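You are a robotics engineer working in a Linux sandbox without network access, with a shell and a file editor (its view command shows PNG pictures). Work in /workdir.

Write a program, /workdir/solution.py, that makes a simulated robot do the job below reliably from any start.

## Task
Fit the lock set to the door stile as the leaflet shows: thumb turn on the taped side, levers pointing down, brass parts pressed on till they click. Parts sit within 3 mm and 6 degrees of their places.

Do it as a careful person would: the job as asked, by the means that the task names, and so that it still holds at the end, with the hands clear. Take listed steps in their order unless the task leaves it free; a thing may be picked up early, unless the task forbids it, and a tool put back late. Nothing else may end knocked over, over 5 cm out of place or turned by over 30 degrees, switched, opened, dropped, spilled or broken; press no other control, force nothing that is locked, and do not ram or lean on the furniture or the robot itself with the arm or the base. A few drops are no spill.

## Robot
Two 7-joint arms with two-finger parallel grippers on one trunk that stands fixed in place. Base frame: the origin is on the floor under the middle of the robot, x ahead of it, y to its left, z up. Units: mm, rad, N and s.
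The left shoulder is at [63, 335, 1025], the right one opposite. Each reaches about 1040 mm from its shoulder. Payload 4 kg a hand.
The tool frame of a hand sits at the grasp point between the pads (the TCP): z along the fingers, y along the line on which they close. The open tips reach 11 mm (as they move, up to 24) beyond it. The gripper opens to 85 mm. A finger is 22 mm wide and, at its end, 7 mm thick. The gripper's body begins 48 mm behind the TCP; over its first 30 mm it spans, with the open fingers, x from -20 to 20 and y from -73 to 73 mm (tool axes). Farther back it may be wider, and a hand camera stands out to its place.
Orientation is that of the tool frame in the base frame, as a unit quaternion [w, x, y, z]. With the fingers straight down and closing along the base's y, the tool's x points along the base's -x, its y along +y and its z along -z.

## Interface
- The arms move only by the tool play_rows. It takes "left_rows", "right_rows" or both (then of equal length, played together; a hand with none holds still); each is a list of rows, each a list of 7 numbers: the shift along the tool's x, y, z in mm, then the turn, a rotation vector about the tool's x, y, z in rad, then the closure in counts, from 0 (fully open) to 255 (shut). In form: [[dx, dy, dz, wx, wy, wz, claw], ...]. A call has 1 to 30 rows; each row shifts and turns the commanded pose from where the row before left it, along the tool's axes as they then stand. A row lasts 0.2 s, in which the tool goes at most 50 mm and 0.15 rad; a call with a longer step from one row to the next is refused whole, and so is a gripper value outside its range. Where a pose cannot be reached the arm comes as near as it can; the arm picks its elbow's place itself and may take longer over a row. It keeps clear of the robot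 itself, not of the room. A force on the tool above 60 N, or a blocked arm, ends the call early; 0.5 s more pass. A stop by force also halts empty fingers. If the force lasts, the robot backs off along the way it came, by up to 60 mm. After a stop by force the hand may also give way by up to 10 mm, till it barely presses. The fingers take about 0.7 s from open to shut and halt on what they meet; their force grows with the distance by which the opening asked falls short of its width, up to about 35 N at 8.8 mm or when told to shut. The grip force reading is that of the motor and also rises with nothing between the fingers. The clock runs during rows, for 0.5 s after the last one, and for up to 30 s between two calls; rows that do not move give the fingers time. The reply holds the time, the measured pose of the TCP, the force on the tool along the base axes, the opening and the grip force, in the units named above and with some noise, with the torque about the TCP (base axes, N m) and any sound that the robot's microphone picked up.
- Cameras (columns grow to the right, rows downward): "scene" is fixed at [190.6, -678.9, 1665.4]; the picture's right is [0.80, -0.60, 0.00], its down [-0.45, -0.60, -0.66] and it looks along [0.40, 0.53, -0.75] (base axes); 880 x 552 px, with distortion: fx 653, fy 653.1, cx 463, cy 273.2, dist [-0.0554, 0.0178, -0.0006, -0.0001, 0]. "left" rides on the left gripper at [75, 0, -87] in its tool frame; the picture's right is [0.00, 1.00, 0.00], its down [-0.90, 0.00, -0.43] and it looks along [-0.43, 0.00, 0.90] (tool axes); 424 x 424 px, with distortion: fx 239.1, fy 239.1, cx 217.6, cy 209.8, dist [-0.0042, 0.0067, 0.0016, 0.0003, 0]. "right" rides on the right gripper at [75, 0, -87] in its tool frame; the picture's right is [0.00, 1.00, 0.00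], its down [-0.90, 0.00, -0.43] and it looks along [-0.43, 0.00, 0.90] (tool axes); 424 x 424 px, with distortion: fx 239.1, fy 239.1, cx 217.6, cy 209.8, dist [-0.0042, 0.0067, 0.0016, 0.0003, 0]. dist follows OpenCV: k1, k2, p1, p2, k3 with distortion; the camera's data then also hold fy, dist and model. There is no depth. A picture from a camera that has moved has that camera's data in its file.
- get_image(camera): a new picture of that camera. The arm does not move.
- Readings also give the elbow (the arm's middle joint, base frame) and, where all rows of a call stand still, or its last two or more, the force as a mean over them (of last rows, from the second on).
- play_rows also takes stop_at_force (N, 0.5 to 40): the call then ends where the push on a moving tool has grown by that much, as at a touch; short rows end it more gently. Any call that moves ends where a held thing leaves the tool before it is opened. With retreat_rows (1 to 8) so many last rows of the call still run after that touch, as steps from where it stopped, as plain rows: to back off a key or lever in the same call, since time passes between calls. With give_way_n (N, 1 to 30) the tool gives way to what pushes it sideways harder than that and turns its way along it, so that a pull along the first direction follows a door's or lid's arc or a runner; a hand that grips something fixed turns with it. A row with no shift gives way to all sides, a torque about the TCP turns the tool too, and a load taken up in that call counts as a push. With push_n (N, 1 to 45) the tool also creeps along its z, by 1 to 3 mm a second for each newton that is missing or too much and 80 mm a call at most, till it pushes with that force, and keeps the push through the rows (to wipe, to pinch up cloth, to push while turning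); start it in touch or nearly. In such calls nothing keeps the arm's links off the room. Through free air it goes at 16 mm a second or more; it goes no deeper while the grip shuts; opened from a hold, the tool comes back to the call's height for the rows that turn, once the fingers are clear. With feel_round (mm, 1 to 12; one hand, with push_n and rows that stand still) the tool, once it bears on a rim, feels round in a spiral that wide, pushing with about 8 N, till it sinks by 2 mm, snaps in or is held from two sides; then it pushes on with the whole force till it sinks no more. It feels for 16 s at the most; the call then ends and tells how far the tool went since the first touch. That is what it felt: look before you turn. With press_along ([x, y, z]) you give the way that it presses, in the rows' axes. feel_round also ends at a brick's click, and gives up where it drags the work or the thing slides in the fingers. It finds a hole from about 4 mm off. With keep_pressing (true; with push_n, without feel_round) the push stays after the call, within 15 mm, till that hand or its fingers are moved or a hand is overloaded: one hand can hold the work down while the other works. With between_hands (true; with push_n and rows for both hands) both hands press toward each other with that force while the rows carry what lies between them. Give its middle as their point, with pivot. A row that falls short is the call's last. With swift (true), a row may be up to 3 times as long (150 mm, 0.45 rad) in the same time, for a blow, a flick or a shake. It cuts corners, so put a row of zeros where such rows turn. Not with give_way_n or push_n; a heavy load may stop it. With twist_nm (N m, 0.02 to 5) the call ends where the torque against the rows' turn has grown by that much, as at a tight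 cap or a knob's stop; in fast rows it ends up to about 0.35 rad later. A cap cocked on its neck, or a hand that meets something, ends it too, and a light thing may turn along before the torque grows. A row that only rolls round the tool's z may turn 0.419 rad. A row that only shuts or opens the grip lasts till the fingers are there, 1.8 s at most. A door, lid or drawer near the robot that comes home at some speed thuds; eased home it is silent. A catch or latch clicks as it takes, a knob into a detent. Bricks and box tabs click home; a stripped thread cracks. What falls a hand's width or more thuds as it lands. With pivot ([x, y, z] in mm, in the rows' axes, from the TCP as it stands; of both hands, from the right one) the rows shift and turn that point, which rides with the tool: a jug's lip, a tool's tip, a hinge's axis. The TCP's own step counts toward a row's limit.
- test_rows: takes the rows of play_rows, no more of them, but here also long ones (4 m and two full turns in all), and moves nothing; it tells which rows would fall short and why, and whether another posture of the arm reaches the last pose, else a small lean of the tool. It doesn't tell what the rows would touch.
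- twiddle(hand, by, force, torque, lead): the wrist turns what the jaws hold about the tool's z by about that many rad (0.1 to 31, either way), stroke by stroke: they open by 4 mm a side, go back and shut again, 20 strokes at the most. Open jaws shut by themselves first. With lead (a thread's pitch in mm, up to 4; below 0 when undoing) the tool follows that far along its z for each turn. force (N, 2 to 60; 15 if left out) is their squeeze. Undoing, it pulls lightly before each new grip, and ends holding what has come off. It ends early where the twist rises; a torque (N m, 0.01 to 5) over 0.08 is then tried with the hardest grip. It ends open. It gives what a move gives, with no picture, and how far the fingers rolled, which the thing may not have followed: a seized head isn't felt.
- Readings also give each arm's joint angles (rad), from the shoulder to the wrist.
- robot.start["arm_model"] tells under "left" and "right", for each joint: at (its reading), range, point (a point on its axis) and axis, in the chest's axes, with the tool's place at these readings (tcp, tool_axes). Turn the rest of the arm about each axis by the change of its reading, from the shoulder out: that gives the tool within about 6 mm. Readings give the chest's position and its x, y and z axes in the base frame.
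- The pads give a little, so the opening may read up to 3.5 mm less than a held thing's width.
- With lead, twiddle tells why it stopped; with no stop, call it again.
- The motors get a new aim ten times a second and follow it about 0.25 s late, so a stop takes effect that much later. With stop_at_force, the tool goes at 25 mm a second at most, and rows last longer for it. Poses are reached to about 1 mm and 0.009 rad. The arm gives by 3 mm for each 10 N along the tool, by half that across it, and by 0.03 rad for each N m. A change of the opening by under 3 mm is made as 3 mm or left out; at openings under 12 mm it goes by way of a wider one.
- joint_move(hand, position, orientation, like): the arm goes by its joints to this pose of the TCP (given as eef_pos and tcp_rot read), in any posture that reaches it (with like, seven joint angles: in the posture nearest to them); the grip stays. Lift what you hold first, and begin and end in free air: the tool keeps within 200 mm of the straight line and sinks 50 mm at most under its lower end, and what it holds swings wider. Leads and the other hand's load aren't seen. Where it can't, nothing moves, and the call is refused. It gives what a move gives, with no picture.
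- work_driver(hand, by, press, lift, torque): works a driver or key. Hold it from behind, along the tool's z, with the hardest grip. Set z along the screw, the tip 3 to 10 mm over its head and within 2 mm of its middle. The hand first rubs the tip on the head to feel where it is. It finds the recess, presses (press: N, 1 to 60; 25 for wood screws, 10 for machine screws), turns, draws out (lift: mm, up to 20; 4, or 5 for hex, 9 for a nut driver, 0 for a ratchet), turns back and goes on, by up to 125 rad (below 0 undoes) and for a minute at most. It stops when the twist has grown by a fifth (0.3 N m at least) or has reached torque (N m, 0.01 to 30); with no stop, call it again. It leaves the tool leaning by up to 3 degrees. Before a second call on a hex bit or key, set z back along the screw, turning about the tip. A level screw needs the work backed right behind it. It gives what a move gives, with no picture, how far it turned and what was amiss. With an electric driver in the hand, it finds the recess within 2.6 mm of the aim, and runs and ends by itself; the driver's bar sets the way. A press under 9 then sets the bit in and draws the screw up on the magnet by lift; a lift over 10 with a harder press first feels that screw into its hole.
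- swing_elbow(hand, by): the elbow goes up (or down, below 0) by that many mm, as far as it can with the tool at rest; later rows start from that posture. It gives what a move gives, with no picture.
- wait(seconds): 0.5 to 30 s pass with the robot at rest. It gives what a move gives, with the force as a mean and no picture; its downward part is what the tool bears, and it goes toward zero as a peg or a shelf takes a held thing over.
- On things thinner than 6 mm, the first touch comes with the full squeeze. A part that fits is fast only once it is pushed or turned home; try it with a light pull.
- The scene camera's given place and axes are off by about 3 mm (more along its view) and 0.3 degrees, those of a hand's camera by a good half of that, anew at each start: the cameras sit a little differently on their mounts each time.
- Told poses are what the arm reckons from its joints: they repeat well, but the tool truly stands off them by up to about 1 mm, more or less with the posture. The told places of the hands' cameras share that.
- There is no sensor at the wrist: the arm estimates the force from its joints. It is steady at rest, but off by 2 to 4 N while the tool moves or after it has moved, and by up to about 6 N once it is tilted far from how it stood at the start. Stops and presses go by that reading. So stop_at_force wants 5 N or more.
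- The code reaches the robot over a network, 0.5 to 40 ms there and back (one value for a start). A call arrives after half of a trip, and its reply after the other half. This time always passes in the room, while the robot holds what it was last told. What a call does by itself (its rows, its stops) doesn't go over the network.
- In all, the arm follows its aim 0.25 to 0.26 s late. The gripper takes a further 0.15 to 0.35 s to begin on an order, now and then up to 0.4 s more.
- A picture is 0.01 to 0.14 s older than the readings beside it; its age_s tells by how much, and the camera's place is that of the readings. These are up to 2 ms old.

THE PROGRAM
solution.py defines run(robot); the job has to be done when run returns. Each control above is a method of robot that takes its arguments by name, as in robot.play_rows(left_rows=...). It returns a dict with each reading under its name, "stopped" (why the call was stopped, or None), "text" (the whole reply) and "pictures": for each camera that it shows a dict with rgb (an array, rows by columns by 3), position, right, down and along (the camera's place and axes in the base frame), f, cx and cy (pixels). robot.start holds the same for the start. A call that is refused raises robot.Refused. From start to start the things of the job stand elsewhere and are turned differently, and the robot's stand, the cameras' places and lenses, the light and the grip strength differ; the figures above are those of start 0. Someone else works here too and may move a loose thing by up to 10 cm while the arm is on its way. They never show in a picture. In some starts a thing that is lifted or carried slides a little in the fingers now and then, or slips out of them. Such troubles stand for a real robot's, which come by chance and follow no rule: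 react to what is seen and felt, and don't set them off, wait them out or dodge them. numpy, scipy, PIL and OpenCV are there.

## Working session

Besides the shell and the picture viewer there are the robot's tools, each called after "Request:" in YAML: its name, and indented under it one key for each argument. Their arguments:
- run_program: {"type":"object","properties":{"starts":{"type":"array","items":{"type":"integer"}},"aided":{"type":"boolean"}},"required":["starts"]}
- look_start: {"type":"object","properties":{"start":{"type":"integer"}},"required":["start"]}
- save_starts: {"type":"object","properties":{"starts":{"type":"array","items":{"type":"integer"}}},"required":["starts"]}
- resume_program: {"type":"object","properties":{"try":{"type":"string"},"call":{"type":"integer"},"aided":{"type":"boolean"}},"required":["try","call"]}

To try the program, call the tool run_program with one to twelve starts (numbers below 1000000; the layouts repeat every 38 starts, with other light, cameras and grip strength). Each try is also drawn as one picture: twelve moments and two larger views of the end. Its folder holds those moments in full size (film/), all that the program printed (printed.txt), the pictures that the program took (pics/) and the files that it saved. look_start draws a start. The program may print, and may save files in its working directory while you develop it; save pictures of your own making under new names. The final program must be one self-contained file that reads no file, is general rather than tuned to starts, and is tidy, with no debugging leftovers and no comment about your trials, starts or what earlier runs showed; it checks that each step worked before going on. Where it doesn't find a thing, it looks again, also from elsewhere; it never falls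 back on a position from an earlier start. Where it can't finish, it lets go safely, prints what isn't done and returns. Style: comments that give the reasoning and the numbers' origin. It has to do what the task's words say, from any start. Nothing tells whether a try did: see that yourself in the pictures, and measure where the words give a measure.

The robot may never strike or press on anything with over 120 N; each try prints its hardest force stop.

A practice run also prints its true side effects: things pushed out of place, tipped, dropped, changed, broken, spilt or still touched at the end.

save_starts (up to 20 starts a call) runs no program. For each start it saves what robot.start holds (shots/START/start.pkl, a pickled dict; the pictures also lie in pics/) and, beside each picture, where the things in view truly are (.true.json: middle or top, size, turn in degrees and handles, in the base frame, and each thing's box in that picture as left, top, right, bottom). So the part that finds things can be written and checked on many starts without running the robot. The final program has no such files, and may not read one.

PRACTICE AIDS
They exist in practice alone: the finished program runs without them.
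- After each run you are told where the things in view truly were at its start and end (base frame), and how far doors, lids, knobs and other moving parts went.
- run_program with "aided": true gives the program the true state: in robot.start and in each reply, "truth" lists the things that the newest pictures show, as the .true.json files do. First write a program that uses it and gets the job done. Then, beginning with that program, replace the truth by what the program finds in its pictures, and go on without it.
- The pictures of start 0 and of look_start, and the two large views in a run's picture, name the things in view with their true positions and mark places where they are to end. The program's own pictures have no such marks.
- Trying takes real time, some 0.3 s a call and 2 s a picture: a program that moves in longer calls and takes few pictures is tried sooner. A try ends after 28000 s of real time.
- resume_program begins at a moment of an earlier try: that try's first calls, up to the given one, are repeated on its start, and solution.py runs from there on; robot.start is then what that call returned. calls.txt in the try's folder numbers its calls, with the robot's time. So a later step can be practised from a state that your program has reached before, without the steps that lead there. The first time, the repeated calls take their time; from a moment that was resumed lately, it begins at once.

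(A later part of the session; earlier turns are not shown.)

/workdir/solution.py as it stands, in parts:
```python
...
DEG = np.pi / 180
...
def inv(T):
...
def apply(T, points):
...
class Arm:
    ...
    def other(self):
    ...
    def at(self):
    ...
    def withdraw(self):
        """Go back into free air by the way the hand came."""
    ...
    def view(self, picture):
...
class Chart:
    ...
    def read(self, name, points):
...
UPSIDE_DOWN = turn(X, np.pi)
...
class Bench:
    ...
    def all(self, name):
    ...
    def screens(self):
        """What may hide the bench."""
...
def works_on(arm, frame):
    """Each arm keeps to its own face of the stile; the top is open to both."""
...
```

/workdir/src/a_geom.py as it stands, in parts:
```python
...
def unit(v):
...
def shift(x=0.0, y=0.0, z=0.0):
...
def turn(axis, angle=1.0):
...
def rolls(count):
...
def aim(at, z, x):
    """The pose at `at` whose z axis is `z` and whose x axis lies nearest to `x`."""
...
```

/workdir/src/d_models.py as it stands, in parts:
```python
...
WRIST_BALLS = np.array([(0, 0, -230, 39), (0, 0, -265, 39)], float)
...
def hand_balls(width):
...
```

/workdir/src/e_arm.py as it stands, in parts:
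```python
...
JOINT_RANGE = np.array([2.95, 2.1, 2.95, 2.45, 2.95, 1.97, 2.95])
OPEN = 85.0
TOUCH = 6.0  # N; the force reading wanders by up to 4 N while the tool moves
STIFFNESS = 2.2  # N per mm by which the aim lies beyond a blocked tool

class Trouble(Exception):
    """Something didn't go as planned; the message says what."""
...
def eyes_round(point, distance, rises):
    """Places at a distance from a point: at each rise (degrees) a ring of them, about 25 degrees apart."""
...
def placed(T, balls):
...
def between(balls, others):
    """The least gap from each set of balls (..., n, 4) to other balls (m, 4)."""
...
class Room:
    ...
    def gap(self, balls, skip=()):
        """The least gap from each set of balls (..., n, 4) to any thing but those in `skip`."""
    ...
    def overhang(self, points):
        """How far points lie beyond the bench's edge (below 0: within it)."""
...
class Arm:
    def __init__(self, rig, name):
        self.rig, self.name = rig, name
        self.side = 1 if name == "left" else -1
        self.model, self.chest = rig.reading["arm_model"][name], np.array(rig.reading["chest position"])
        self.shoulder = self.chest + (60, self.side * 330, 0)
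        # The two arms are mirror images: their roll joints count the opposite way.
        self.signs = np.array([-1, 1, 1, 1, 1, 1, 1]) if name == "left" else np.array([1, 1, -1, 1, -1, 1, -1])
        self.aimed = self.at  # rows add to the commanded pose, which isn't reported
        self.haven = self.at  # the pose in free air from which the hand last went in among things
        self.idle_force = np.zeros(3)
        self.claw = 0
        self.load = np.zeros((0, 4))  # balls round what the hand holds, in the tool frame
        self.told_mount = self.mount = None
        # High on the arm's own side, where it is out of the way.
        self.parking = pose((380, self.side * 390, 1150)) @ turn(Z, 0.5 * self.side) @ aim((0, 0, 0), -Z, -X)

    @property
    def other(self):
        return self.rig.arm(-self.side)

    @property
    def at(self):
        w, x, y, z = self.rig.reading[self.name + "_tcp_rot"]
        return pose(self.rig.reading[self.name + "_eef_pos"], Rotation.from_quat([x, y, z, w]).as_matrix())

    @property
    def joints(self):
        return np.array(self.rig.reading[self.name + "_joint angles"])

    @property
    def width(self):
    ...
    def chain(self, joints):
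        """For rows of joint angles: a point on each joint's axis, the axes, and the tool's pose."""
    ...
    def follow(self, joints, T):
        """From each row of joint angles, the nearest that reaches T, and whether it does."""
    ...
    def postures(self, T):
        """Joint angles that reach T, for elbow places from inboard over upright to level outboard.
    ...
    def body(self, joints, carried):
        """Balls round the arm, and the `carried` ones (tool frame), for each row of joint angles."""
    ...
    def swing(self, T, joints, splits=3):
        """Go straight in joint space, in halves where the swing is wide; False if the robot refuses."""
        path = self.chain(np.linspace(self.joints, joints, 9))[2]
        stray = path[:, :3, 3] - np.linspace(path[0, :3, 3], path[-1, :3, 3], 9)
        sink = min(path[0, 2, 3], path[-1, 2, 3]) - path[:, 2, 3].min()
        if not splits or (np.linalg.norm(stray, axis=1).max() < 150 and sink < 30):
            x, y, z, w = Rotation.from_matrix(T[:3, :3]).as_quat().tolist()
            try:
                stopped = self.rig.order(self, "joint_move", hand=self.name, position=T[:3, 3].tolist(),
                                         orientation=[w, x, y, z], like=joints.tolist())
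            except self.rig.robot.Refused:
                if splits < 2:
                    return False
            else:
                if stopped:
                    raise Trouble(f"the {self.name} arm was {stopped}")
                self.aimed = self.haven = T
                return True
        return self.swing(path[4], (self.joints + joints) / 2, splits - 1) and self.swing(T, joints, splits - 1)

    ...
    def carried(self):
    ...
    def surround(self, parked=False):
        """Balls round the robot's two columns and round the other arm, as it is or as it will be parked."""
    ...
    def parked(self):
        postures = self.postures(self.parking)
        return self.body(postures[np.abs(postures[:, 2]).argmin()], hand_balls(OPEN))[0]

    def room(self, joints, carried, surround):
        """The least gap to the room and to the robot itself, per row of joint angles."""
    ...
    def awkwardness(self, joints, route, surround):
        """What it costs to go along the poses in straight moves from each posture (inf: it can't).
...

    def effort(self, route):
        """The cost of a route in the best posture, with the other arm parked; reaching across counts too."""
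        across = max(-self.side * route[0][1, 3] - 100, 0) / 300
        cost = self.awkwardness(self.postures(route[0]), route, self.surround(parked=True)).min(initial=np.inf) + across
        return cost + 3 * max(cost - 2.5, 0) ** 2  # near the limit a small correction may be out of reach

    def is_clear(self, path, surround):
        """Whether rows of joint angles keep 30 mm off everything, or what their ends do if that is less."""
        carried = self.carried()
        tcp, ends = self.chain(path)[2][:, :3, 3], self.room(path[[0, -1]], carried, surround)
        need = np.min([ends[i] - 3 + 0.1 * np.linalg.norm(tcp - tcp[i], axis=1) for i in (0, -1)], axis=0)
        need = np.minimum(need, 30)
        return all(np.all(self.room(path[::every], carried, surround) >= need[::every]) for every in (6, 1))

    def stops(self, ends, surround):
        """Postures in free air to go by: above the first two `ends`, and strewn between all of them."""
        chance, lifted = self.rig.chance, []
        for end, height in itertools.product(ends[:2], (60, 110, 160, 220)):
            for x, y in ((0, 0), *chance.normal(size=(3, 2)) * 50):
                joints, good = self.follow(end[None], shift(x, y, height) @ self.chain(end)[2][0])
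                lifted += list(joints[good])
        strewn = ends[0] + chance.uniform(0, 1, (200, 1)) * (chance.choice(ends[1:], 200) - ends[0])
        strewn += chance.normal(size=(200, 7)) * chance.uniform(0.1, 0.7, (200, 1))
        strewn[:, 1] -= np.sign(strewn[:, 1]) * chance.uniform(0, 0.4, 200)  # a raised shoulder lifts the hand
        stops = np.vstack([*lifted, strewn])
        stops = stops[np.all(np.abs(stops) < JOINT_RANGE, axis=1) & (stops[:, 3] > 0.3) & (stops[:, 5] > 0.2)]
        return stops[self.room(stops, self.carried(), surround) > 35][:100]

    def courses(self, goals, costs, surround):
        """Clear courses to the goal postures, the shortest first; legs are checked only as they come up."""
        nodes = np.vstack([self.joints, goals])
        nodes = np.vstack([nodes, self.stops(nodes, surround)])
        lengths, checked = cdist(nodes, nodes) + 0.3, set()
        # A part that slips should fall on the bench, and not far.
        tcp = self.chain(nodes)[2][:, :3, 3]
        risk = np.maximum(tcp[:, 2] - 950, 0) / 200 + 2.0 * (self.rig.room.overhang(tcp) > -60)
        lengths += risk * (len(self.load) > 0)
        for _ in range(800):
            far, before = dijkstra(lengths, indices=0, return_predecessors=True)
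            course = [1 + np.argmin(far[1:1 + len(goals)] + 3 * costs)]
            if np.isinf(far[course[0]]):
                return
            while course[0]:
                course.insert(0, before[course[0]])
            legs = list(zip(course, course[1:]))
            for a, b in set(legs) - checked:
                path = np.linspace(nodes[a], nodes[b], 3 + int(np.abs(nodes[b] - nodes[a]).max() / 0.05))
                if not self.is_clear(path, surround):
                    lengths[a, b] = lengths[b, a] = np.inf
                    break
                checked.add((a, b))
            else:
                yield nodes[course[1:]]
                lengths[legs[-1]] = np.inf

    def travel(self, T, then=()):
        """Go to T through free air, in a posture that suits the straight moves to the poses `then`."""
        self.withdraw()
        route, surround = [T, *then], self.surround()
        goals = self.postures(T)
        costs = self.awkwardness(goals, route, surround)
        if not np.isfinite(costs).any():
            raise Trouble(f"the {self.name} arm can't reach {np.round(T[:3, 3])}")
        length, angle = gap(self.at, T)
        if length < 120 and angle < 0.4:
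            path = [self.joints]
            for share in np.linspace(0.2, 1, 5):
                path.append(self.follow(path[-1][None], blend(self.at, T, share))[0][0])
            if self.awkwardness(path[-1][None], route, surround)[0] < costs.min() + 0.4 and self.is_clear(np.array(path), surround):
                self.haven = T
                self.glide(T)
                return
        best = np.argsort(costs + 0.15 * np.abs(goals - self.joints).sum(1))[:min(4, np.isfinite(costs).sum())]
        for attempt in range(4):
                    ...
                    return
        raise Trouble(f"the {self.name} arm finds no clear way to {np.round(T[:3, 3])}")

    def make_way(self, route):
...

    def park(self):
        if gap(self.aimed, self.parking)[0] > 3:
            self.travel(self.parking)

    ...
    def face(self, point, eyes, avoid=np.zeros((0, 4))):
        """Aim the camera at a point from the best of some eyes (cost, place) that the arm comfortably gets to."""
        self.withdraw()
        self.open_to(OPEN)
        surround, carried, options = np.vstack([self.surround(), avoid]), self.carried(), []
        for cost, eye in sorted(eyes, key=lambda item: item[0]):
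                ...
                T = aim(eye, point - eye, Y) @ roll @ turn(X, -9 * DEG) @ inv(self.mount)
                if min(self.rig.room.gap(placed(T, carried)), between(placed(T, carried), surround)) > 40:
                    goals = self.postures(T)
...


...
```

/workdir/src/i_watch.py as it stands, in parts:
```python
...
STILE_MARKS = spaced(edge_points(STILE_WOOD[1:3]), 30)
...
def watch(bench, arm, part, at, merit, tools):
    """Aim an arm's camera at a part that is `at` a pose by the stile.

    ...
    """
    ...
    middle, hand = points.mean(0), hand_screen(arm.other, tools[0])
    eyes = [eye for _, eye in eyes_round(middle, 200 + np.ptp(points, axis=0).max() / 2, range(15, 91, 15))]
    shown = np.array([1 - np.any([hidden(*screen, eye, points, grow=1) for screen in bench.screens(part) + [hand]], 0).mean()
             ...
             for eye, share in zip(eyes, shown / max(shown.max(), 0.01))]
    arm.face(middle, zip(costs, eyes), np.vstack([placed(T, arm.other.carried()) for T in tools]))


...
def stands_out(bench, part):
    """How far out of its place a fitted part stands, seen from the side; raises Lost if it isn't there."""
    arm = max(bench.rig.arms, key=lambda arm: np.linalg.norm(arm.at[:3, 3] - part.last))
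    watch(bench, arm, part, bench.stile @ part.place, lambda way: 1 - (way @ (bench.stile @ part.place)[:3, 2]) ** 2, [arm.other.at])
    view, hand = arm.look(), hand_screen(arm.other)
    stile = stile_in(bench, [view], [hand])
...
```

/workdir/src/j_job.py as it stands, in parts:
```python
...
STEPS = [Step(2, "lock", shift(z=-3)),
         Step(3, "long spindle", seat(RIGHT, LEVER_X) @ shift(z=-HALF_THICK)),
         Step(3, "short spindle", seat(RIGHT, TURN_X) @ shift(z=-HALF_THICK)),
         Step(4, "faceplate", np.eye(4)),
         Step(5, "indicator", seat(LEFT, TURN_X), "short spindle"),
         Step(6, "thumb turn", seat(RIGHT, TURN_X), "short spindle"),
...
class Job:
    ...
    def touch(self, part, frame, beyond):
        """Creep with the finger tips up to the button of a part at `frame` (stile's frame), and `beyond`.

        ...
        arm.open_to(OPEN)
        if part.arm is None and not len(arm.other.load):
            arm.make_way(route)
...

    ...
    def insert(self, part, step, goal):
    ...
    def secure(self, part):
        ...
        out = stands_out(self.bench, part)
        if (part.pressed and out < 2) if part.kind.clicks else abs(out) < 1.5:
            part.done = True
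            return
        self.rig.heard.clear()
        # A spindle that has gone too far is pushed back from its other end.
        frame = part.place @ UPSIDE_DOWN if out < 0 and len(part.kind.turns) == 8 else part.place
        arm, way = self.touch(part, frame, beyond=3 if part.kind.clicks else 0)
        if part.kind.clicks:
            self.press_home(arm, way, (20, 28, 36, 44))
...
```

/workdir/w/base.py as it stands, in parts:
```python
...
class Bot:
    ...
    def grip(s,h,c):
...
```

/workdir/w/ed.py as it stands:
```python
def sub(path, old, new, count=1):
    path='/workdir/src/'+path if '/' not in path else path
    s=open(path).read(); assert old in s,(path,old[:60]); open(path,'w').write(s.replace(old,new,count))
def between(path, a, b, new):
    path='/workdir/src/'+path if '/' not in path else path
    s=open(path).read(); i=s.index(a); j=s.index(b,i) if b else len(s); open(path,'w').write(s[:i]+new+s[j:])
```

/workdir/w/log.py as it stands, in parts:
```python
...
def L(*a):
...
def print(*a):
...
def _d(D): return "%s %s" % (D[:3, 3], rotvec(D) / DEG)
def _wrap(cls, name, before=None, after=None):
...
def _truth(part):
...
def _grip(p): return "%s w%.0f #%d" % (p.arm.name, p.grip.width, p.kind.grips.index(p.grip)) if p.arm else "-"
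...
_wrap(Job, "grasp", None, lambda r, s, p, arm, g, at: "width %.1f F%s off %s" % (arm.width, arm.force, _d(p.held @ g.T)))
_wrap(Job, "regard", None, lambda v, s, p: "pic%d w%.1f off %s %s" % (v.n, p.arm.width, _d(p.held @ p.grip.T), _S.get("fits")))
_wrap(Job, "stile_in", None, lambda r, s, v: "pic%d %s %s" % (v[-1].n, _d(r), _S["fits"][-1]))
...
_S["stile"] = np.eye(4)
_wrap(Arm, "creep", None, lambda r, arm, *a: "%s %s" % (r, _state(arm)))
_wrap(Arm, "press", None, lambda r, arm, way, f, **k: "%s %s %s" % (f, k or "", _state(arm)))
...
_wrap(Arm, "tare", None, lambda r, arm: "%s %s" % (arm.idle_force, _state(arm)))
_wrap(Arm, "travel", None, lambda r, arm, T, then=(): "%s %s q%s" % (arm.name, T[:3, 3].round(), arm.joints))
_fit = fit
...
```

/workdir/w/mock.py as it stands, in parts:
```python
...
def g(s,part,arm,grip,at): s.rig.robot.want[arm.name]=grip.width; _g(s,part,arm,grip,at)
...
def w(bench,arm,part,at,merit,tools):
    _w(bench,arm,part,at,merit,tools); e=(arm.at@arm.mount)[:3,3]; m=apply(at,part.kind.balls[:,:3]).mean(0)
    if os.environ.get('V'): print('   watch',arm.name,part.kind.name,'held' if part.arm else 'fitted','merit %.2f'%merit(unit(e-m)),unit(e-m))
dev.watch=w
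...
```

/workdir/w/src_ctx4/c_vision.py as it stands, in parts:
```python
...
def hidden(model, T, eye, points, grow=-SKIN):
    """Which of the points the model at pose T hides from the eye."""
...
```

```bash
cd /workdir/w; python - <<'E'
from ed import *
sub('i_watch.py','''    arm = max(bench.rig.arms, key=lambda arm: np.linalg.norm(arm.at[:3, 3] - part.last))
    watch(bench, arm, part, bench.stile @ part.place, lambda way: 1 - (way @ (bench.stile @ part.place)[:3, 2]) ** 2, [arm.other.at])
''','''    axis = (bench.stile @ part.place)[:3, 2]
    arm = min(bench.rig.arms, key=lambda arm: abs(arm.at[:3, 2] @ axis))
    watch(bench, arm, part, bench.stile @ part.place, lambda way: 1 - (way @ axis) ** 2, [arm.other.at])
''')
sub('j_job.py','if part.arm is None and not len(arm.other.load):','if not len(arm.other.load):')
sub('j_job.py','''        if (part.pressed and out < 2) if part.kind.clicks else abs(out) < 1.5:
            part.done = True
            return
        self.rig.heard.clear()
        # A spindle that has gone too far is pushed back from its other end.
        frame = part.place @ UPSIDE_DOWN if out < 0 and len(part.kind.turns) == 8 else part.place
        arm, way = self.touch(part, frame, beyond=3 if part.kind.clicks else 0)
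''','''        # Only a spindle can go in too far; it is then pushed back from its other end.
        overshot = out < -1.5 and "spindle" in part.kind.name
        if out < (2 if part.pressed else 1.5) and not overshot and (part.pressed or not part.kind.clicks):
            part.done = True
            return
        self.rig.heard.clear()
        arm, way = self.touch(part, part.place @ UPSIDE_DOWN if overshot else part.place, beyond=3 if part.kind.clicks else 0)
''')
s=open('log.py').read()
a=s.index('_wrap(Job, "regard"'); b=s.index('_wrap(Arm, "creep"')
s=s[:a]+'''_C={'lock':(0,0,-30),'faceplate':(0,0,-1.5),'long spindle':(0,0,0),'short spindle':(0,0,0),'indicator':(0,0,10.5),'thumb turn':(0,0,18.2),'rose':(0,0,5),'lever':(-45,0,29)}
_S["cases"]=[]
def _case(**k): _S["cases"].append(k); _pickle.dump(_S["cases"], open("cases.pkl", "wb"))
def _near(part, p):
    t = _truth(part); return min(t, key=lambda t: np.linalg.norm(t[0] - p)) if t else None
_hp = held_pose
def held_pose(part, view, tool, slack, screens):
    r = _hp(part, view, tool, slack, screens); held = inv(tool) @ r; c = _C[part.kind.name]; t = _near(part, apply(r, c))
    _case(f="held", pic=view.n, kind=part.kind.name, width=part.grip.width, armw=part.arm.width, held=part.held, tool=tool, at=part.arm.at, slack=slack, stile=screens[0][1] if screens else None, truth=t, out=held, nominal=inv(part.grip.T))
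    L("held_pose pic%d w%.1f off %s %s" % (view.n, part.arm.width, _d(held @ part.grip.T), _S["fits"]), "" if t is None else "err %s tilt %s/%.0f" % (apply(inv(part.arm.at), t[0]) - apply(held, c), t[2], np.arccos(np.clip(r[2, 2], -1, 1)) / DEG))
    return r
_so = stands_out
def stands_out(bench, part):
    r = "lost"
    try: r = _so(bench, part); return r
    finally:
        t = _near(part, part.last); n = len(_S["pics"]) - 1
        _case(f="out", pic=n, kind=part.kind.name, place=part.place, truth=t, out=r, hands=[(a.name, a.at, a.width) for a in bench.rig.arms])
        L("stands_out pic%d %s %s %s" % (n, r if r == "lost" else round(r, 1), _S["fits"], t))
_si = stile_in
def stile_in(bench, views, screens=()):
    r = _si(bench, views, screens); L("sight stile pic%d %s %s" % (views[-1].n, _d(r), _S["fits"][-1])); return r
for _n in ("hand_over", "set_down", "back_up", "secure", "recover"): _wrap(Job, _n, lambda *a: "")
def _ins(s, p, st, goal): _S["goal"] = (s, p, goal); return _grip(p)
_wrap(Job, "insert", _ins)
_lu = Job.line_up
def _lu2(s, p, goal): _S["place"] = _lu(s, p, goal); return _S["place"]
Job.line_up = _lu2
def _state(arm):
    s, p, goal = _S.get("goal") or (None, None, None)
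    if p is None or p.arm is not arm or "place" not in _S: return "%s at %s F%s w%.1f" % (arm.name, arm.at[:3, 3], arm.force - arm.idle_force, arm.width)
    G = _S["place"]
    return "%s F%s w%.1f" % (_d(inv(G) @ arm.at @ p.held), (arm.force - arm.idle_force) @ G[:3, :3], arm.width)
'''+s[b:]
open('log.py','w').write(s)
E
cat > slack.py <<'E'
# experiment: how far can a spindle be pushed into the first part's socket?
_do = Job.do
def _do2(self, step):
    _do(self, step)
    first = step.title == "indicator" or (step.kind == "lever" and not all(self.parts[s].done for s in STEPS))
    if first and self.rig.reading["time"] > 0 and SLACK_TEST:
        sp = self.bench.all(step.over)[0]; arm = self.rig.arm(-step.side)
        try:
            frame = sp.place if works_on(arm, sp.place) else sp.place @ UPSIDE_DOWN
            L("SLACK before", stands_out(self.bench, sp))
            a, way = self.touch(sp, frame, beyond=6); a.withdraw()
            L("SLACK after", stands_out(self.bench, sp))
        except (Trouble, Lost) as e: L("SLACK failed", e)
Job.do = _do2
_run0 = run
def run(robot):
    global SLACK_TEST
    SLACK_TEST = int(robot.start["left_eef_pos"][2] * 10) % 3 == 0
    L("slack test", SLACK_TEST); _run0(robot)
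E
cat build.sh; cd ..; w/build.sh w/log.py w/slack.py; python -c "import ast;ast.parse(open('solution.py').read())"; cd w; (timeout 550 python mock.py 6 10 18 19 32 3 1 5 > m1.txt 2>&1 &); timeout 550 python mock.py 2 4 7 8 9 11 12 13 2>&1 | tail -20; sleep 20; cat m1.txt
```

```text
#!/bin/bash
# build.sh [experiment.py]: concatenates the sources, plus an experiment that overrides run()
cd /workdir; cat src/[a-z]_*.py "$@" > solution.py; python3 -m py_compile solution.py
2 sim 814 calls 502 cpu 19 high 1090 over -50 carry 70
4 sim 872 calls 499 cpu 19 high 1090 over -67 carry 89
long spindle: the left arm finds no clear way to [ 380.  390. 1150.]
long spindle: the left arm finds no clear way to [ 380.  390. 1150.]
long spindle: the left arm finds no clear way to [ 380.  390. 1150.]
7 sim 871 calls 510 cpu 56 high 1097 over -68 carry 85
8 sim 819 calls 506 cpu 19 high 1335 over 49 carry 74
9 sim 857 calls 515 cpu 21 high 1112 over -85 carry 83
11 sim 876 calls 515 cpu 21 high 1243 over -29 carry 102
12 sim 905 calls 529 cpu 35 high 1104 over -45 carry 103
13 sim 824 calls 493 cpu 18 high 1090 over -72 carry 81
6 sim 889 calls 508 cpu 23 high 1090 over -65 carry 102
10 sim 870 calls 507 cpu 23 high 1330 over -69 carry 99
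18 sim 857 calls 513 cpu 21 high 1253 over -52 carry 81
right rose: the right arm finds no clear way to [482. 176. 849.]
right rose: the right arm finds no clear way to [482. 176. 849.]
right rose: the right arm finds no clear way to [482. 176. 849.]
19 sim 847 calls 517 cpu 48 high 1267 over 411 carry 84
32 sim 878 calls 517 cpu 21 high 1089 over -67 carry 86
thumb turn: the left arm can't look at [ 559. -355.  863.]
thumb turn: the left arm can't look at [ 559. -355.  863.]
thumb turn: the left arm can't look at [ 559. -355.  863.]
thumb turn: the left arm can't look at [ 559. -355.  863.]
thumb turn: the left arm can't look at [ 559. -355.  863.]
thumb turn: the left arm can't look at [ 559. -355.  863.]
thumb turn: the left arm can't look at [ 559. -355.  863.]
thumb turn: the left arm can't look at [ 559. -355.  863.]
thumb turn: the left arm can't look at [ 559. -355.  863.]
thumb turn: the left arm can't look at [ 559. -355.  863.]
STOP the thumb turn couldn't be fitted
3 sim 457 calls 289 cpu 11 high 1272 over -18 carry 52
1 sim 816 calls 495 cpu 19 high 1334 over -37 carry 71
5 sim 894 calls 508 cpu 30 high 1090 over -53 carry 87
```

```bash
cd /workdir/w; cat > m2.py <<'E'
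import sys; args=sys.argv[1:]; sys.argv=sys.argv[:1]
import mock
from mock import *
_t=Arm.travel
def t(s,T,then=()):
    try: _t(s,T,then)
    except Trouble as e:
        if 'clear' in str(e):
            sur=s.surround(); g=s.postures(T); c=s.awkwardness(g,[T,*then],sur); g=g[np.isfinite(c)]; car=s.carried()
            print('from',s.at[:3,3],s.at[:3,2],s.joints,'other',s.other.at[:3,3],s.other.joints,'goals',len(g),c, len(s.stops(np.vstack([s.joints,g]),sur)))
            for q in g[:3]:
                b=s.body(np.linspace(s.joints,q,13),car)
                print(q,'room',s.rig.room.gap(b).round(),'self',(between(b[:,1:],sur)-10).round())
            sys.exit()
        raise
Arm.travel=t
_f=Arm.face
def f(s,point,eyes,avoid=np.zeros((0,4))):
    eyes=list(eyes)
    try: _f(s,point,eyes,avoid)
    except Trouble as e:
        if 'look' not in str(e): raise
        sur=np.vstack([s.surround(),avoid]); print('other',s.other.joints)
        for cost,eye in sorted(eyes,key=lambda i:i[0])[:40:3]:
            o=[]
            for roll in rolls(8):
                T=aim(eye,point-eye,Y)@roll@turn(X,-9*DEG)@inv(s.mount); b=placed(T,s.carried()); g=s.postures(T)
                o.append('%d/%d/%d/%.0f'%(s.rig.room.gap(b),between(b,sur),len(g),s.room(g,WRIST_BALLS,sur).max() if len(g) else -1))
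            print('%.1f'%cost,unit(eye-point),*o)
        sys.exit()
Arm.face=f
sys.argv+=args; exec(open('/workdir/w/mock.py').read().split('p1.Fake=Mock')[1])
E
python m2.py 3 & python m2.py 7 >m1.txt; wait; cat m1.txt; python m2.py 19
```

```text
other [-1.06  1.66 -1.35  0.91  0.17  1.66  1.83]
1.0 [-0.97  0.    0.26] 4/54/13/26 36/8/0/-1 40/-7/0/-1 11/30/0/-1 -24/16/11/-59 -20/45/11/-17 -29/77/11/25 -20/78/11/18
1.5 [0.87 0.   0.5 ] -25/50/0/-1 -33/33/0/-1 -17/47/0/-1 13/35/0/-1 27/56/0/-1 -3/84/0/-1 -17/91/0/-1 -33/85/0/-1
2.0 [-0.71  0.    0.71] 40/36/0/-1 63/47/0/-1 60/34/0/-1 11/26/0/-1 -16/50/13/-11 11/83/11/38 -11/91/10/128 11/71/10/128
2.1 [ 0.8  -0.33  0.5 ] -37/20/0/-1 -31/5/0/-1 -4/21/0/-1 36/11/0/-1 42/22/0/-1 13/50/0/-1 -7/87/0/-1 -29/56/0/-1
3.0 [-0.61 -0.35  0.71] 61/-5/0/-1 87/7/0/-1 81/-5/0/-1 56/4/0/-1 21/8/0/-1 30/51/0/-1 17/75/0/-1 33/30/0/-1
3.5 [ 0.61 -0.61  0.5 ] -34/-2/0/-1 -30/-12/0/-1 48/-19/0/-1 83/-10/0/-1 74/-22/0/-1 46/6/0/-1 33/54/0/-1 -31/29/0/-1
3.8 [-0.26  0.    0.97] 38/23/0/-1 63/7/0/-1 76/21/0/-1 40/10/0/-1 26/55/0/-1 29/87/10/128 28/91/9/128 28/69/0/-1
3.9 [-0.68 -0.68  0.26] 73/-23/0/-1 104/-17/0/-1 74/-42/0/-1 45/-15/0/-1 23/17/0/-1 50/24/0/-1 50/-25/0/-1 50/22/0/-1
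4.0 [0.35 0.35 0.87] 0/83/0/-1 10/59/0/-1 41/60/0/-1 39/55/0/-1 27/65/0/-1 21/82/0/-1 2/84/0/-1 9/81/0/-1
4.1 [-0.89  0.37  0.26] 4/83/10/93 16/68/12/7 11/35/13/-38 -23/27/1/-42 -10/77/6/28 -28/81/8/66 -4/84/8/128 8/81/7/128
4.5 [-0.35 -0.61  0.71] 86/-17/0/-1 104/-23/0/-1 101/-29/0/-1 78/-17/0/-1 60/0/0/-1 65/29/0/-1 58/34/0/-1 68/-1/0/-1
4.8 [0.   0.26 0.97] 29/63/0/-1 44/32/0/-1 68/60/0/-1 44/32/0/-1 29/62/10/128 28/82/9/128 28/85/7/128 28/82/0/-1
5.1 [-0.33 -0.8   0.5 ] 102/-24/0/-1 119/-36/0/-1 107/-62/0/-1 86/-47/0/-1 76/-14/0/-1 82/4/0/-1 78/4/0/-1 84/-14/0/-1
5.3 [0.61 0.61 0.5 ] 19/81/0/-1 -1/85/0/-1 20/93/0/-1 18/85/0/-1 25/80/0/-1 29/81/0/-1 17/81/0/-1 12/81/0/-1
from [ 544.24 -151.48  861.53] [ 0.84  0.54 -0.04] [ 1.41  1.57  0.68  0.62  0.76  1.55 -2.69] other [658.82 -47.15 994.25] [ 0.01  1.05 -1.19  0.73  0.73  1.54  0.87] goals 9 [2.28 1.07 0.01 0.19 0.97 2.14 0.   0.19 1.01] 98
[ 1.13  0.38  1.88  1.53 -0.37  1.73 -2.92] room [ 67.  48.  19.  47.  92. 140. 189. 235. 276. 314. 347. 377. 385.] self [ 75.  62. -14.  -7.   2.   7.  31.  78. 128. 128. 128. 128. 128.]
[-0.19  0.03  0.    1.5   0.    1.62  2.83] room [ 67.   4. -10. -19.  27.  93. 160. 213. 257. 292. 327. 370. 398.] self [ 75.  63. -24. -26. -21. -48.  30. 118. 128. 128. 128. 128. 128.]
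[-1.36  0.24 -1.47  1.47  0.24  1.64  2.55] room [ 67. -26. -37. -34.  47.  72. 121. 163. 214. 274. 331. 380. 394.] self [ 75.  53.  15. -53. -43.  19. 128. 128. 128. 128. 128. 128. 128.]
from [558.86 -94.31 864.82] [-0.    0.98 -0.21] [-0.37  1.15 -0.38  1.61 -1.13  1.16  2.63] other [ 380.02  389.99 1149.99] [-1.37  0.24 -1.48  1.47  0.24  1.64  2.55] goals 11 [1.65 1.65 1.7  1.96 2.58 3.62 1.67 2.27 2.47 2.34 3.39] 83
[ 1.34  1.32  0.72  0.54  0.06  1.58 -1.82] room [ 81.  42.  -0. -26. -54. -71. -75. -64. -58. -46. -29.  -7.  36.] self [128. 128. 128. 128. 128. 128. 128. 128. 128. 128. 122.  44.  29.]
[ 1.27  1.29  0.36  0.53  0.39  1.61 -1.92] room [ 81.  45.  10. -15. -37. -55. -60. -52. -61. -40. -29.  -2.  36.] self [128. 128. 128. 128. 128. 128. 128. 128. 128. 128. 110.  41.  29.]
[ 1.19  1.29  0.    0.52  0.72  1.66 -2.01] room [ 81.  35.  20.  -6. -21. -39. -46. -43. -58. -42. -30.   2.  36.] self [128. 128. 128. 128. 128. 128. 128. 128. 128. 128.  98.  37.  29.]
```

```bash
cd /workdir/w; python - <<'E'
from ed import *
between('e_arm.py','    def stops(','    def courses(','''    def stops(self, ends, surround):
        """Postures in free air to go by: above or behind the `ends`, and strewn between them."""
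        chance = self.rig.chance

        def raised(joints, angle):  # a raised shoulder lifts the hand
            return joints - np.sign(joints[:, 1:2]) * angle * np.eye(7)[1]

        stops = [raised(ends, angle) for angle in (0.15, 0.3, 0.5)]
        for end, far in itertools.product(ends[:2, None], (60, 110, 160, 220)):
            T = self.chain(end)[2][0]
            for moved in (shift(z=far) @ T, T @ shift(z=-far), shift(*chance.normal(size=2) * 70, far) @ T):
                joints, good = self.follow(end, moved)
                stops.append(joints[good])
        strewn = ends[0] + chance.uniform(0, 1, (200, 1)) * (chance.choice(ends[1:], 200) - ends[0])
        strewn += chance.normal(size=(200, 7)) * chance.uniform(0.1, 0.7, (200, 1))
        stops = np.vstack([*stops, raised(strewn, chance.uniform(0, 0.4, (200, 1)))])
        stops = stops[np.all(np.abs(stops) < JOINT_RANGE, axis=1) & (stops[:, 3] > 0.3) & (stops[:, 5] > 0.2)]
        return stops[self.room(stops, self.carried(), surround) > 35][:100]

''')
sub('e_arm.py','''        need = np.minimum(need, 30)
''','''        need = np.minimum(need, 30)
        if tcp[:, 0].min() < 150:  # nothing is known of what stands beside and behind the robot
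            return False
''')
sub('e_arm.py','''        raise Trouble(f"the {self.name} arm finds no clear way to {np.round(T[:3, 3])}")
''','''        if not ask or self.other.claw == 255 or self.other.is_parked:
            raise Trouble(f"the {self.name} arm finds no clear way to {np.round(T[:3, 3])}")
        self.other.travel(self.other.parking, ask=False)
        self.travel(T, then)
''')
sub('e_arm.py','''    def travel(self, T, then=()):
        """Go to T through free air, in a posture that suits the straight moves to the poses `then`."""''','''    def travel(self, T, then=(), ask=True):
        """Go to T through free air, in a posture that suits the straight moves to the poses `then`.

        If the way is barred, an idle other arm is asked to leave.
        """''')
sub('e_arm.py','''    def park(self):
        if gap(self.aimed, self.parking)[0] > 3:
''','''    @property
    def is_parked(self):
        return gap(self.aimed, self.parking)[0] < 3

    def park(self):
        if not self.is_parked:
''')
sub('e_arm.py','between(placed(T, carried), surround)) > 40:','between(placed(T, carried), surround)) > 35:')
between('i_watch.py','    eyes = [eye for _, eye in eyes_round(middle','    arm.face(','''    nearest = 200 + np.ptp(points, axis=0).max() / 2
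    eyes = [eye for more in (0, 90) for _, eye in eyes_round(middle, nearest + more, range(15, 91, 15))]
    shown = np.array([1 - np.any([hidden(*screen, eye, points, grow=1) for screen in bench.screens(part) + [hand]], 0).mean()
                      for eye in eyes])
    costs = [4 * (1 - merit(unit(eye - middle))) + 3 * (1 - share) + 2 * hidden(*hand, eye, apply(bench.stile, STILE_MARKS)).mean()
             + (np.linalg.norm(eye - middle) - nearest) / 120 + np.linalg.norm(eye - (arm.at @ arm.mount)[:3, 3]) / 1000
             for eye, share in zip(eyes, shown / max(shown.max(), 0.01))]
''')
sub('/workdir/w/log.py','lambda r, arm, T, then=():','lambda r, arm, T, then=(), ask=True:')
sub('/workdir/w/m2.py','def t(s,T,then=()):\n    try: _t(s,T,then)','def t(s,T,then=(),ask=True):\n    try: _t(s,T,then,ask)')
sub('/workdir/w/mock.py',"    if os.environ.get('V'):","    if os.environ.get('V') or merit(unit(e-m))<.6:")
E
(timeout 570 python mock.py 3 7 19 0 14 15 16 17 20 21 22 23 24 25 26 > m1.txt 2>&1 &); timeout 570 python mock.py 27 28 29 30 31 33 34 35 36 37 1 8 10 11 2>&1 | tail -30; sleep 15; cat m1.txt
```

```text
27 sim 868 calls 511 cpu 26 high 1331 over -31 carry 97
28 sim 848 calls 509 cpu 28 high 1090 over -50 carry 66
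29 sim 892 calls 515 cpu 26 high 1264 over -66 carry 104
30 sim 874 calls 528 cpu 25 high 1285 over 37 carry 87
31 sim 883 calls 521 cpu 25 high 1089 over -8 carry 92
33 sim 844 calls 504 cpu 25 high 1090 over -49 carry 74
34 sim 885 calls 512 cpu 27 high 1330 over -45 carry 100
35 sim 855 calls 494 cpu 27 high 1090 over -72 carry 78
indicator: the right arm finds no clear way to [659. -44. 865.]
36 sim 975 calls 543 cpu 31 high 1089 over 38 carry 115
37 sim 810 calls 501 cpu 26 high 1358 over 15 carry 60
1 sim 818 calls 508 cpu 27 high 1334 over -21 carry 75
8 sim 814 calls 511 cpu 24 high 1335 over -16 carry 73
10 sim 865 calls 508 cpu 30 high 1330 over -69 carry 100
11 sim 882 calls 518 cpu 28 high 1105 over -6 carry 101
3 sim 878 calls 527 cpu 34 high 1090 over -6 carry 89
7 sim 857 calls 508 cpu 28 high 1096 over -66 carry 95
right rose: the right arm finds no clear way to [482. 176. 849.]
right rose: the right arm finds no clear way to [482. 176. 849.]
right rose: the right arm finds no clear way to [482. 176. 849.]
right rose: the right arm finds no clear way to [482. 176. 849.]
right rose: the right arm finds no clear way to [489. -88. 868.]
right rose: the right arm finds no clear way to [489. -88. 868.]
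right rose: the right arm finds no clear way to [489. -88. 868.]
19 sim 863 calls 520 cpu 76 high 1267 over -41 carry 81
0 sim 859 calls 503 cpu 28 high 1090 over 257 carry 96
14 sim 848 calls 516 cpu 25 high 1090 over -63 carry 75
15 sim 874 calls 521 cpu 28 high 1279 over -58 carry 90
16 sim 894 calls 518 cpu 25 high 1243 over 1 carry 106
17 sim 821 calls 508 cpu 27 high 1089 over -67 carry 67
20 sim 872 calls 513 cpu 23 high 1198 over -71 carry 86
21 sim 826 calls 509 cpu 25 high 1090 over -45 carry 69
22 sim 860 calls 501 cpu 34 high 1090 over -27 carry 86
23 sim 875 calls 516 cpu 26 high 1090 over -72 carry 98
```

```bash
cd /workdir/w; python - <<'E'
from ed import *
between('e_arm.py','    def courses(','    def travel(','''    def hazard(self, path):
        """What it adds to the length of a path that a slipping part would fall far, or off the bench."""
        tcp = self.chain(path)[2][:, :3, 3]
        share = np.maximum(tcp[:, 2] - 950, 0) / 150 + 4.0 * (self.rig.room.overhang(tcp) > -40)
        return np.linalg.norm(path[-1] - path[0]) * share.mean() if len(self.load) else 0.0

    def courses(self, goals, costs, surround):
        """Clear courses to the goal postures, the shortest first; legs are checked only as they come up."""
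        nodes = np.vstack([self.joints, goals])
        nodes = np.vstack([nodes, self.stops(nodes, surround)])
        lengths, checked = cdist(nodes, nodes) + 0.3, set()
        for tries in range(1000):
            far, before = dijkstra(lengths, indices=0, return_predecessors=True)
            course = [1 + np.argmin(far[1:1 + len(goals)] + 3 * costs)]
            if np.isinf(far[course[0]]):
                return
            while course[0]:
                course.insert(0, before[course[0]])
            legs = list(zip(course, course[1:]))
            if checked.issuperset(legs):
                yield nodes[course[1:]]
                lengths[legs[-1]] = np.inf
            for a, b in set(legs) - checked:
                path = np.linspace(nodes[a], nodes[b], 3 + int(np.abs(nodes[b] - nodes[a]).max() / 0.05))
                checked |= {(a, b), (b, a)}
                lengths[a, b] += self.hazard(path) * (tries < 500) if self.is_clear(path, surround) else np.inf
                lengths[b, a] = lengths[a, b]

''')
sub('/workdir/w/m2.py',"            sys.exit()\n        raise","            N.append(1)\n            if len(N)>=int(os.environ.get('N',1)): sys.exit()\n        raise")
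sub('/workdir/w/m2.py',"_t=Arm.travel","_t=Arm.travel; N=[]")
E
N=5 python m2.py 19 | tail -4 & python m2.py 36 >m1.txt; wait; cat m1.txt
```

```text
[ 1.27  1.29  0.36  0.53  0.39  1.61 -1.92] room [ 81.  45.  10. -15. -37. -55. -60. -52. -61. -40. -29.  -2.  36.] self [128. 128. 128. 128. 128. 128. 128. 128. 128. 128. 110.  41.  29.]
[ 1.19  1.29  0.    0.52  0.72  1.66 -2.01] room [ 81.  35.  20.  -6. -21. -39. -46. -43. -58. -42. -30.   2.  36.] self [128. 128. 128. 128. 128. 128. 128. 128. 128. 128.  98.  37.  29.]
right rose: the right arm finds no clear way to [482. 176. 849.]
19 sim 869 calls 518 cpu 94 high 1279 over -41 carry 83
from [548.19 198.33 893.12] [ 0.93 -0.28 -0.25] [1.25 1.24 0.   0.98 1.38 1.4  2.58] other [658.63 178.33 864.71] [-0.42  1.3  -0.38  1.11 -0.94  1.39  2.3 ] goals 5 [1.01 0.   0.   0.   0.68  inf  inf] 98
[ 0.32  1.29  0.72  1.25 -1.91  1.85 -0.77] room [ 39. -25. -41. -13. -33. -46. -51. -49. -37. -16.  -0.  23.  49.] self [ 36.  69.  88. 106.  86.  68.  72. 107. 127. 127. 123. 112. 128.]
[ 0.16  1.21  0.37  1.24 -1.64  1.62 -0.72] room [ 39. -25. -38. -23. -41. -55. -60. -56. -43. -19.   1.  28.  49.] self [ 36.  63.  79. 109.  90.  74.  77. 111. 127. 127. 122. 111. 127.]
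[-0.02  1.19  0.    1.23 -1.38  1.39 -0.74] room [ 39. -29. -38. -30. -54. -69. -75. -70. -54. -27.   1.  29.  49.] self [ 36.  55.  72. 106.  90.  75.  80. 116. 126. 127. 116. 110. 127.]
25 sim 834 calls 516 cpu 35 high 1231 over -84 carry 82
26 sim 864 calls 497 cpu 36 high 1339 over -59 carry 94
```

```bash
cd /workdir/w; python - <<'E'
from ed import *
sub('e_arm.py','''        """The cost of a route in the best posture, with the other arm parked; reaching across counts too."""
        across = max(-self.side * route[0][1, 3] - 100, 0) / 300
        cost = self.awkwardness(self.postures(route[0]), route, self.surround(parked=True)).min(initial=np.inf) + across
''','''        """The cost of a route in the best posture, with the other arm parked."""
        surround = self.surround(parked=True)
        cost = self.awkwardness(self.postures(route[0]), route, surround).min(initial=np.inf) + self.across(route[0])
        cost += max(80 - between(placed(route[0], OPEN_BALLS), surround), 0) / 10
''')
sub('e_arm.py','''    def effort(self''','''    def across(self, T):
        """What it costs to reach over to the other arm's side."""
        return max(-self.side * T[1, 3] - 100, 0) / 300

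    def effort(self''')
sub('e_arm.py','hand_balls(OPEN))[0]','OPEN_BALLS)[0]')
sub('e_arm.py','OPEN = 85.0\n','OPEN = 85.0\nOPEN_BALLS = hand_balls(OPEN)\n')
sub('e_arm.py','''        stops = [raised(ends, angle) for angle in (0.15, 0.3, 0.5)]
''','''        stops = self.trail[-6:] + [raised(ends, angle) for angle in (0.15, 0.3, 0.5)]
''')
sub('e_arm.py','''"""Postures in free air to go by: above or behind the `ends`, and strewn between them."""''','''"""Postures in free air to go by: those it came by, above or behind the `ends`, and strewn between."""''')
sub('e_arm.py','''                self.aimed = self.haven = T
                return True''','''                self.aimed = self.haven = T
                self.trail.append(self.joints)
                return True''')
sub('e_arm.py','''        self.idle_force = np.zeros(3)
''','''        self.trail = [self.joints]  # the postures that it has swung through
        self.idle_force = np.zeros(3)
''')
sub('e_arm.py','''                if min(self.rig.room.gap(placed(T, carried)), between(placed(T, carried), surround)) > 35:
                    goals = self.postures(T)
                    costs = self.awkwardness(goals, [T], surround) + 0.1 * np.abs(goals - self.joints).sum(1)
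                    options.append((cost + costs.min(initial=np.inf), T))
''','''                room = min(self.rig.room.gap(placed(T, OPEN_BALLS)), between(placed(T, OPEN_BALLS), surround))
                if room > 35:
                    goals = self.postures(T)
                    costs = self.awkwardness(goals, [T], surround) + 0.1 * np.abs(goals - self.joints).sum(1)
                    options.append((cost + costs.min(initial=np.inf) + self.across(T) + max(70 - room, 0) / 40, T))
''')
sub('e_arm.py','surround, carried, options = np.vstack([self.surround(), avoid]), self.carried(), []','surround, options = np.vstack([self.surround(), avoid]), []')
E
(timeout 570 python mock.py 3 7 19 0 36 15 > m1.txt 2>&1 &); timeout 570 python mock.py 27 30 34 37 1 8 2>&1 | tail -30; sleep 25; cat m1.txt
```

```text
27 sim 869 calls 512 cpu 57 high 1291 over -31 carry 98
30 sim 863 calls 536 cpu 76 high 1286 over 47 carry 95
34 sim 875 calls 517 cpu 42 high 1352 over -45 carry 101
37 sim 782 calls 494 cpu 36 high 1336 over -72 carry 61
1 sim 824 calls 512 cpu 52 high 1231 over -1 carry 78
8 sim 815 calls 515 cpu 57 high 1268 over 232 carry 75
3 sim 874 calls 522 cpu 39 high 1090 over -49 carry 90
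7 sim 848 calls 507 cpu 39 high 1092 over -61 carry 94
right rose: the right arm finds no clear way to [482. 176. 849.]
right rose: the right arm finds no clear way to [482. 176. 849.]
right rose: the right arm finds no clear way to [482. 176. 849.]
right rose: the right arm finds no clear way to [482. 176. 849.]
19 sim 860 calls 521 cpu 82 high 1277 over 54 carry 80
0 sim 845 calls 497 cpu 37 high 1259 over -7 carry 90
36 sim 922 calls 522 cpu 42 high 1089 over -37 carry 109
15 sim 859 calls 518 cpu 41 high 1164 over -59 carry 83
```

```bash
cd /workdir/w; python - <<'E'
from ed import *
sub('/workdir/w/mock.py',"        pass;","""        if len(arm.load) and os.environ.get('H') and (P[:,2].max()>1130 or s.rig.room.overhang(P).max()>0): print('  high',[p.kind.name for p in s.job.bench.parts if p.arm is arm],hand,arm.joints.round(1),'->',np.round(like,1),P[0].round(),P[-1].round(),'top %.0f over %.0f'%(P[:,2].max(),s.rig.room.overhang(P).max()))
        pass;""")
E
(H=1 python mock.py 27 37 > m1.txt 2>&1 &); H=1 python mock.py 8 34; sleep 5; cat m1.txt
```

```text
  high ['lever'] right [-1.6 -0.6 -1.7  1.7 -0.7  1.   0.4] -> [-0.8  0.4 -0.9  1.3  0.   1.  -0. ] [ 482.  -44. 1039.] [ 660. -351. 1200.] top 1268 over -62
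  high ['lever'] right [-0.8  0.4 -0.9  1.3  0.   1.  -0. ] -> [-0.5  0.7 -1.1  1.5 -0.2  1.   0. ] [ 660. -351. 1200.] [ 550.  -60. 1060.] top 1200 over -130
  high ['lever'] right [-2.  -0.6 -1.6  1.9 -1.5  1.5 -2.1] -> [-0.8 -0.1 -1.3  2.1 -0.8  1.2 -0.8] [ 501.  -82. 1090.] [ 188.  -13. 1061.] top 1095 over 232
  high ['lever'] right [-0.8 -0.1 -1.3  2.1 -0.8  1.2 -0.8] -> [-0.6  0.5 -0.8  1.7 -0.9  1.2  0.8] [ 188.  -13. 1061.] [ 424.  -52. 1148.] top 1155 over 232
  high ['lever'] right [-0.6  0.5 -0.8  1.7 -0.9  1.2  0.8] -> [-0.4  1.1 -0.4  1.4 -1.   1.2  2.4] [ 424.  -52. 1148.] [ 613. -120.  922.] top 1148 over -4
8 sim 815 calls 515 cpu 57 high 1268 over 232 carry 75
  high ['lever'] left [-2.2 -0.7 -2.   1.4 -1.4  1.5  0.2] -> [-2.3 -0.6 -2.   1.4 -1.3  1.7  0.2] [ 507.  -88. 1058.] [ 507.  -10. 1136.] top 1136 over -187
  high ['lever'] left [-2.3 -0.6 -2.   1.4 -1.3  1.7  0.2] -> [-1.7  0.5 -1.7  1.3 -0.6  1.6  1. ] [ 507.  -10. 1136.] [ 408.  292. 1342.] top 1352 over -82
  high ['lever'] left [-1.7  0.5 -1.7  1.3 -0.6  1.6  1. ] -> [-1.1  1.5 -1.4  1.3  0.1  1.4  1.7] [ 408.  292. 1342.] [531. 375. 919.] top 1342 over -88
34 sim 875 calls 517 cpu 45 high 1352 over -45 carry 101
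  high ['rose'] left [-1.9 -0.4 -2.4  1.8 -0.1  1.1  1.1] -> [-1.3  0.3 -1.7  1.7 -0.2  1.   1.6] [351. 116. 941.] [ 446.  134. 1152.] top 1152 over -31
  high ['rose'] left [-1.3  0.3 -1.7  1.7 -0.2  1.   1.6] -> [-0.8  0.9 -1.   1.7 -0.4  0.8  2.1] [ 446.  134. 1152.] [568. 177. 974.] top 1156 over -126
  high ['lever'] left [-2.2 -0.7 -2.   1.4 -1.4  1.5  0.2] -> [-2.3 -0.6 -2.   1.4 -1.3  1.7  0.2] [ 507.  -88. 1058.] [ 507.  -10. 1136.] top 1136 over -187
  high ['lever'] left [-2.3 -0.6 -2.   1.4 -1.3  1.7  0.2] -> [-1.4  0.1 -1.1  1.6 -1.   1.1  1.3] [ 507.  -10. 1136.] [ 531.  205. 1267.] top 1291 over -174
  high ['lever'] left [-1.4  0.1 -1.1  1.6 -1.   1.1  1.3] -> [-0.7  0.9 -0.7  1.7 -0.7  1.   2.4] [ 531.  205. 1267.] [559. 186. 943.] top 1267 over -211
27 sim 869 calls 512 cpu 51 high 1291 over -31 carry 98
  high ['rose'] left [-1.7 -1.1 -2.4  1.  -0.1  1.  -1.2] -> [-1.7 -0.4 -2.2  1.2 -0.5  0.9 -0.8] [ 495. -211.  865.] [ 476. -170. 1214.] top 1214 over -106
  high ['rose'] left [-1.7 -0.4 -2.2  1.2 -0.5  0.9 -0.8] -> [-1.6  0.2 -1.2  2.  -1.8  0.8  0.5] [ 476. -170. 1214.] [ 605.  365. 1305.] top 1336 over -106
  high ['rose'] left [-1.6  0.2 -1.2  2.  -1.8  0.8  0.5] -> [ 0.1  1.1  0.   2.1 -2.3  1.5  1.4] [ 605.  365. 1305.] [576.  39. 864.] top 1305 over -206
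37 sim 782 calls 494 cpu 41 high 1336 over -72 carry 61
```

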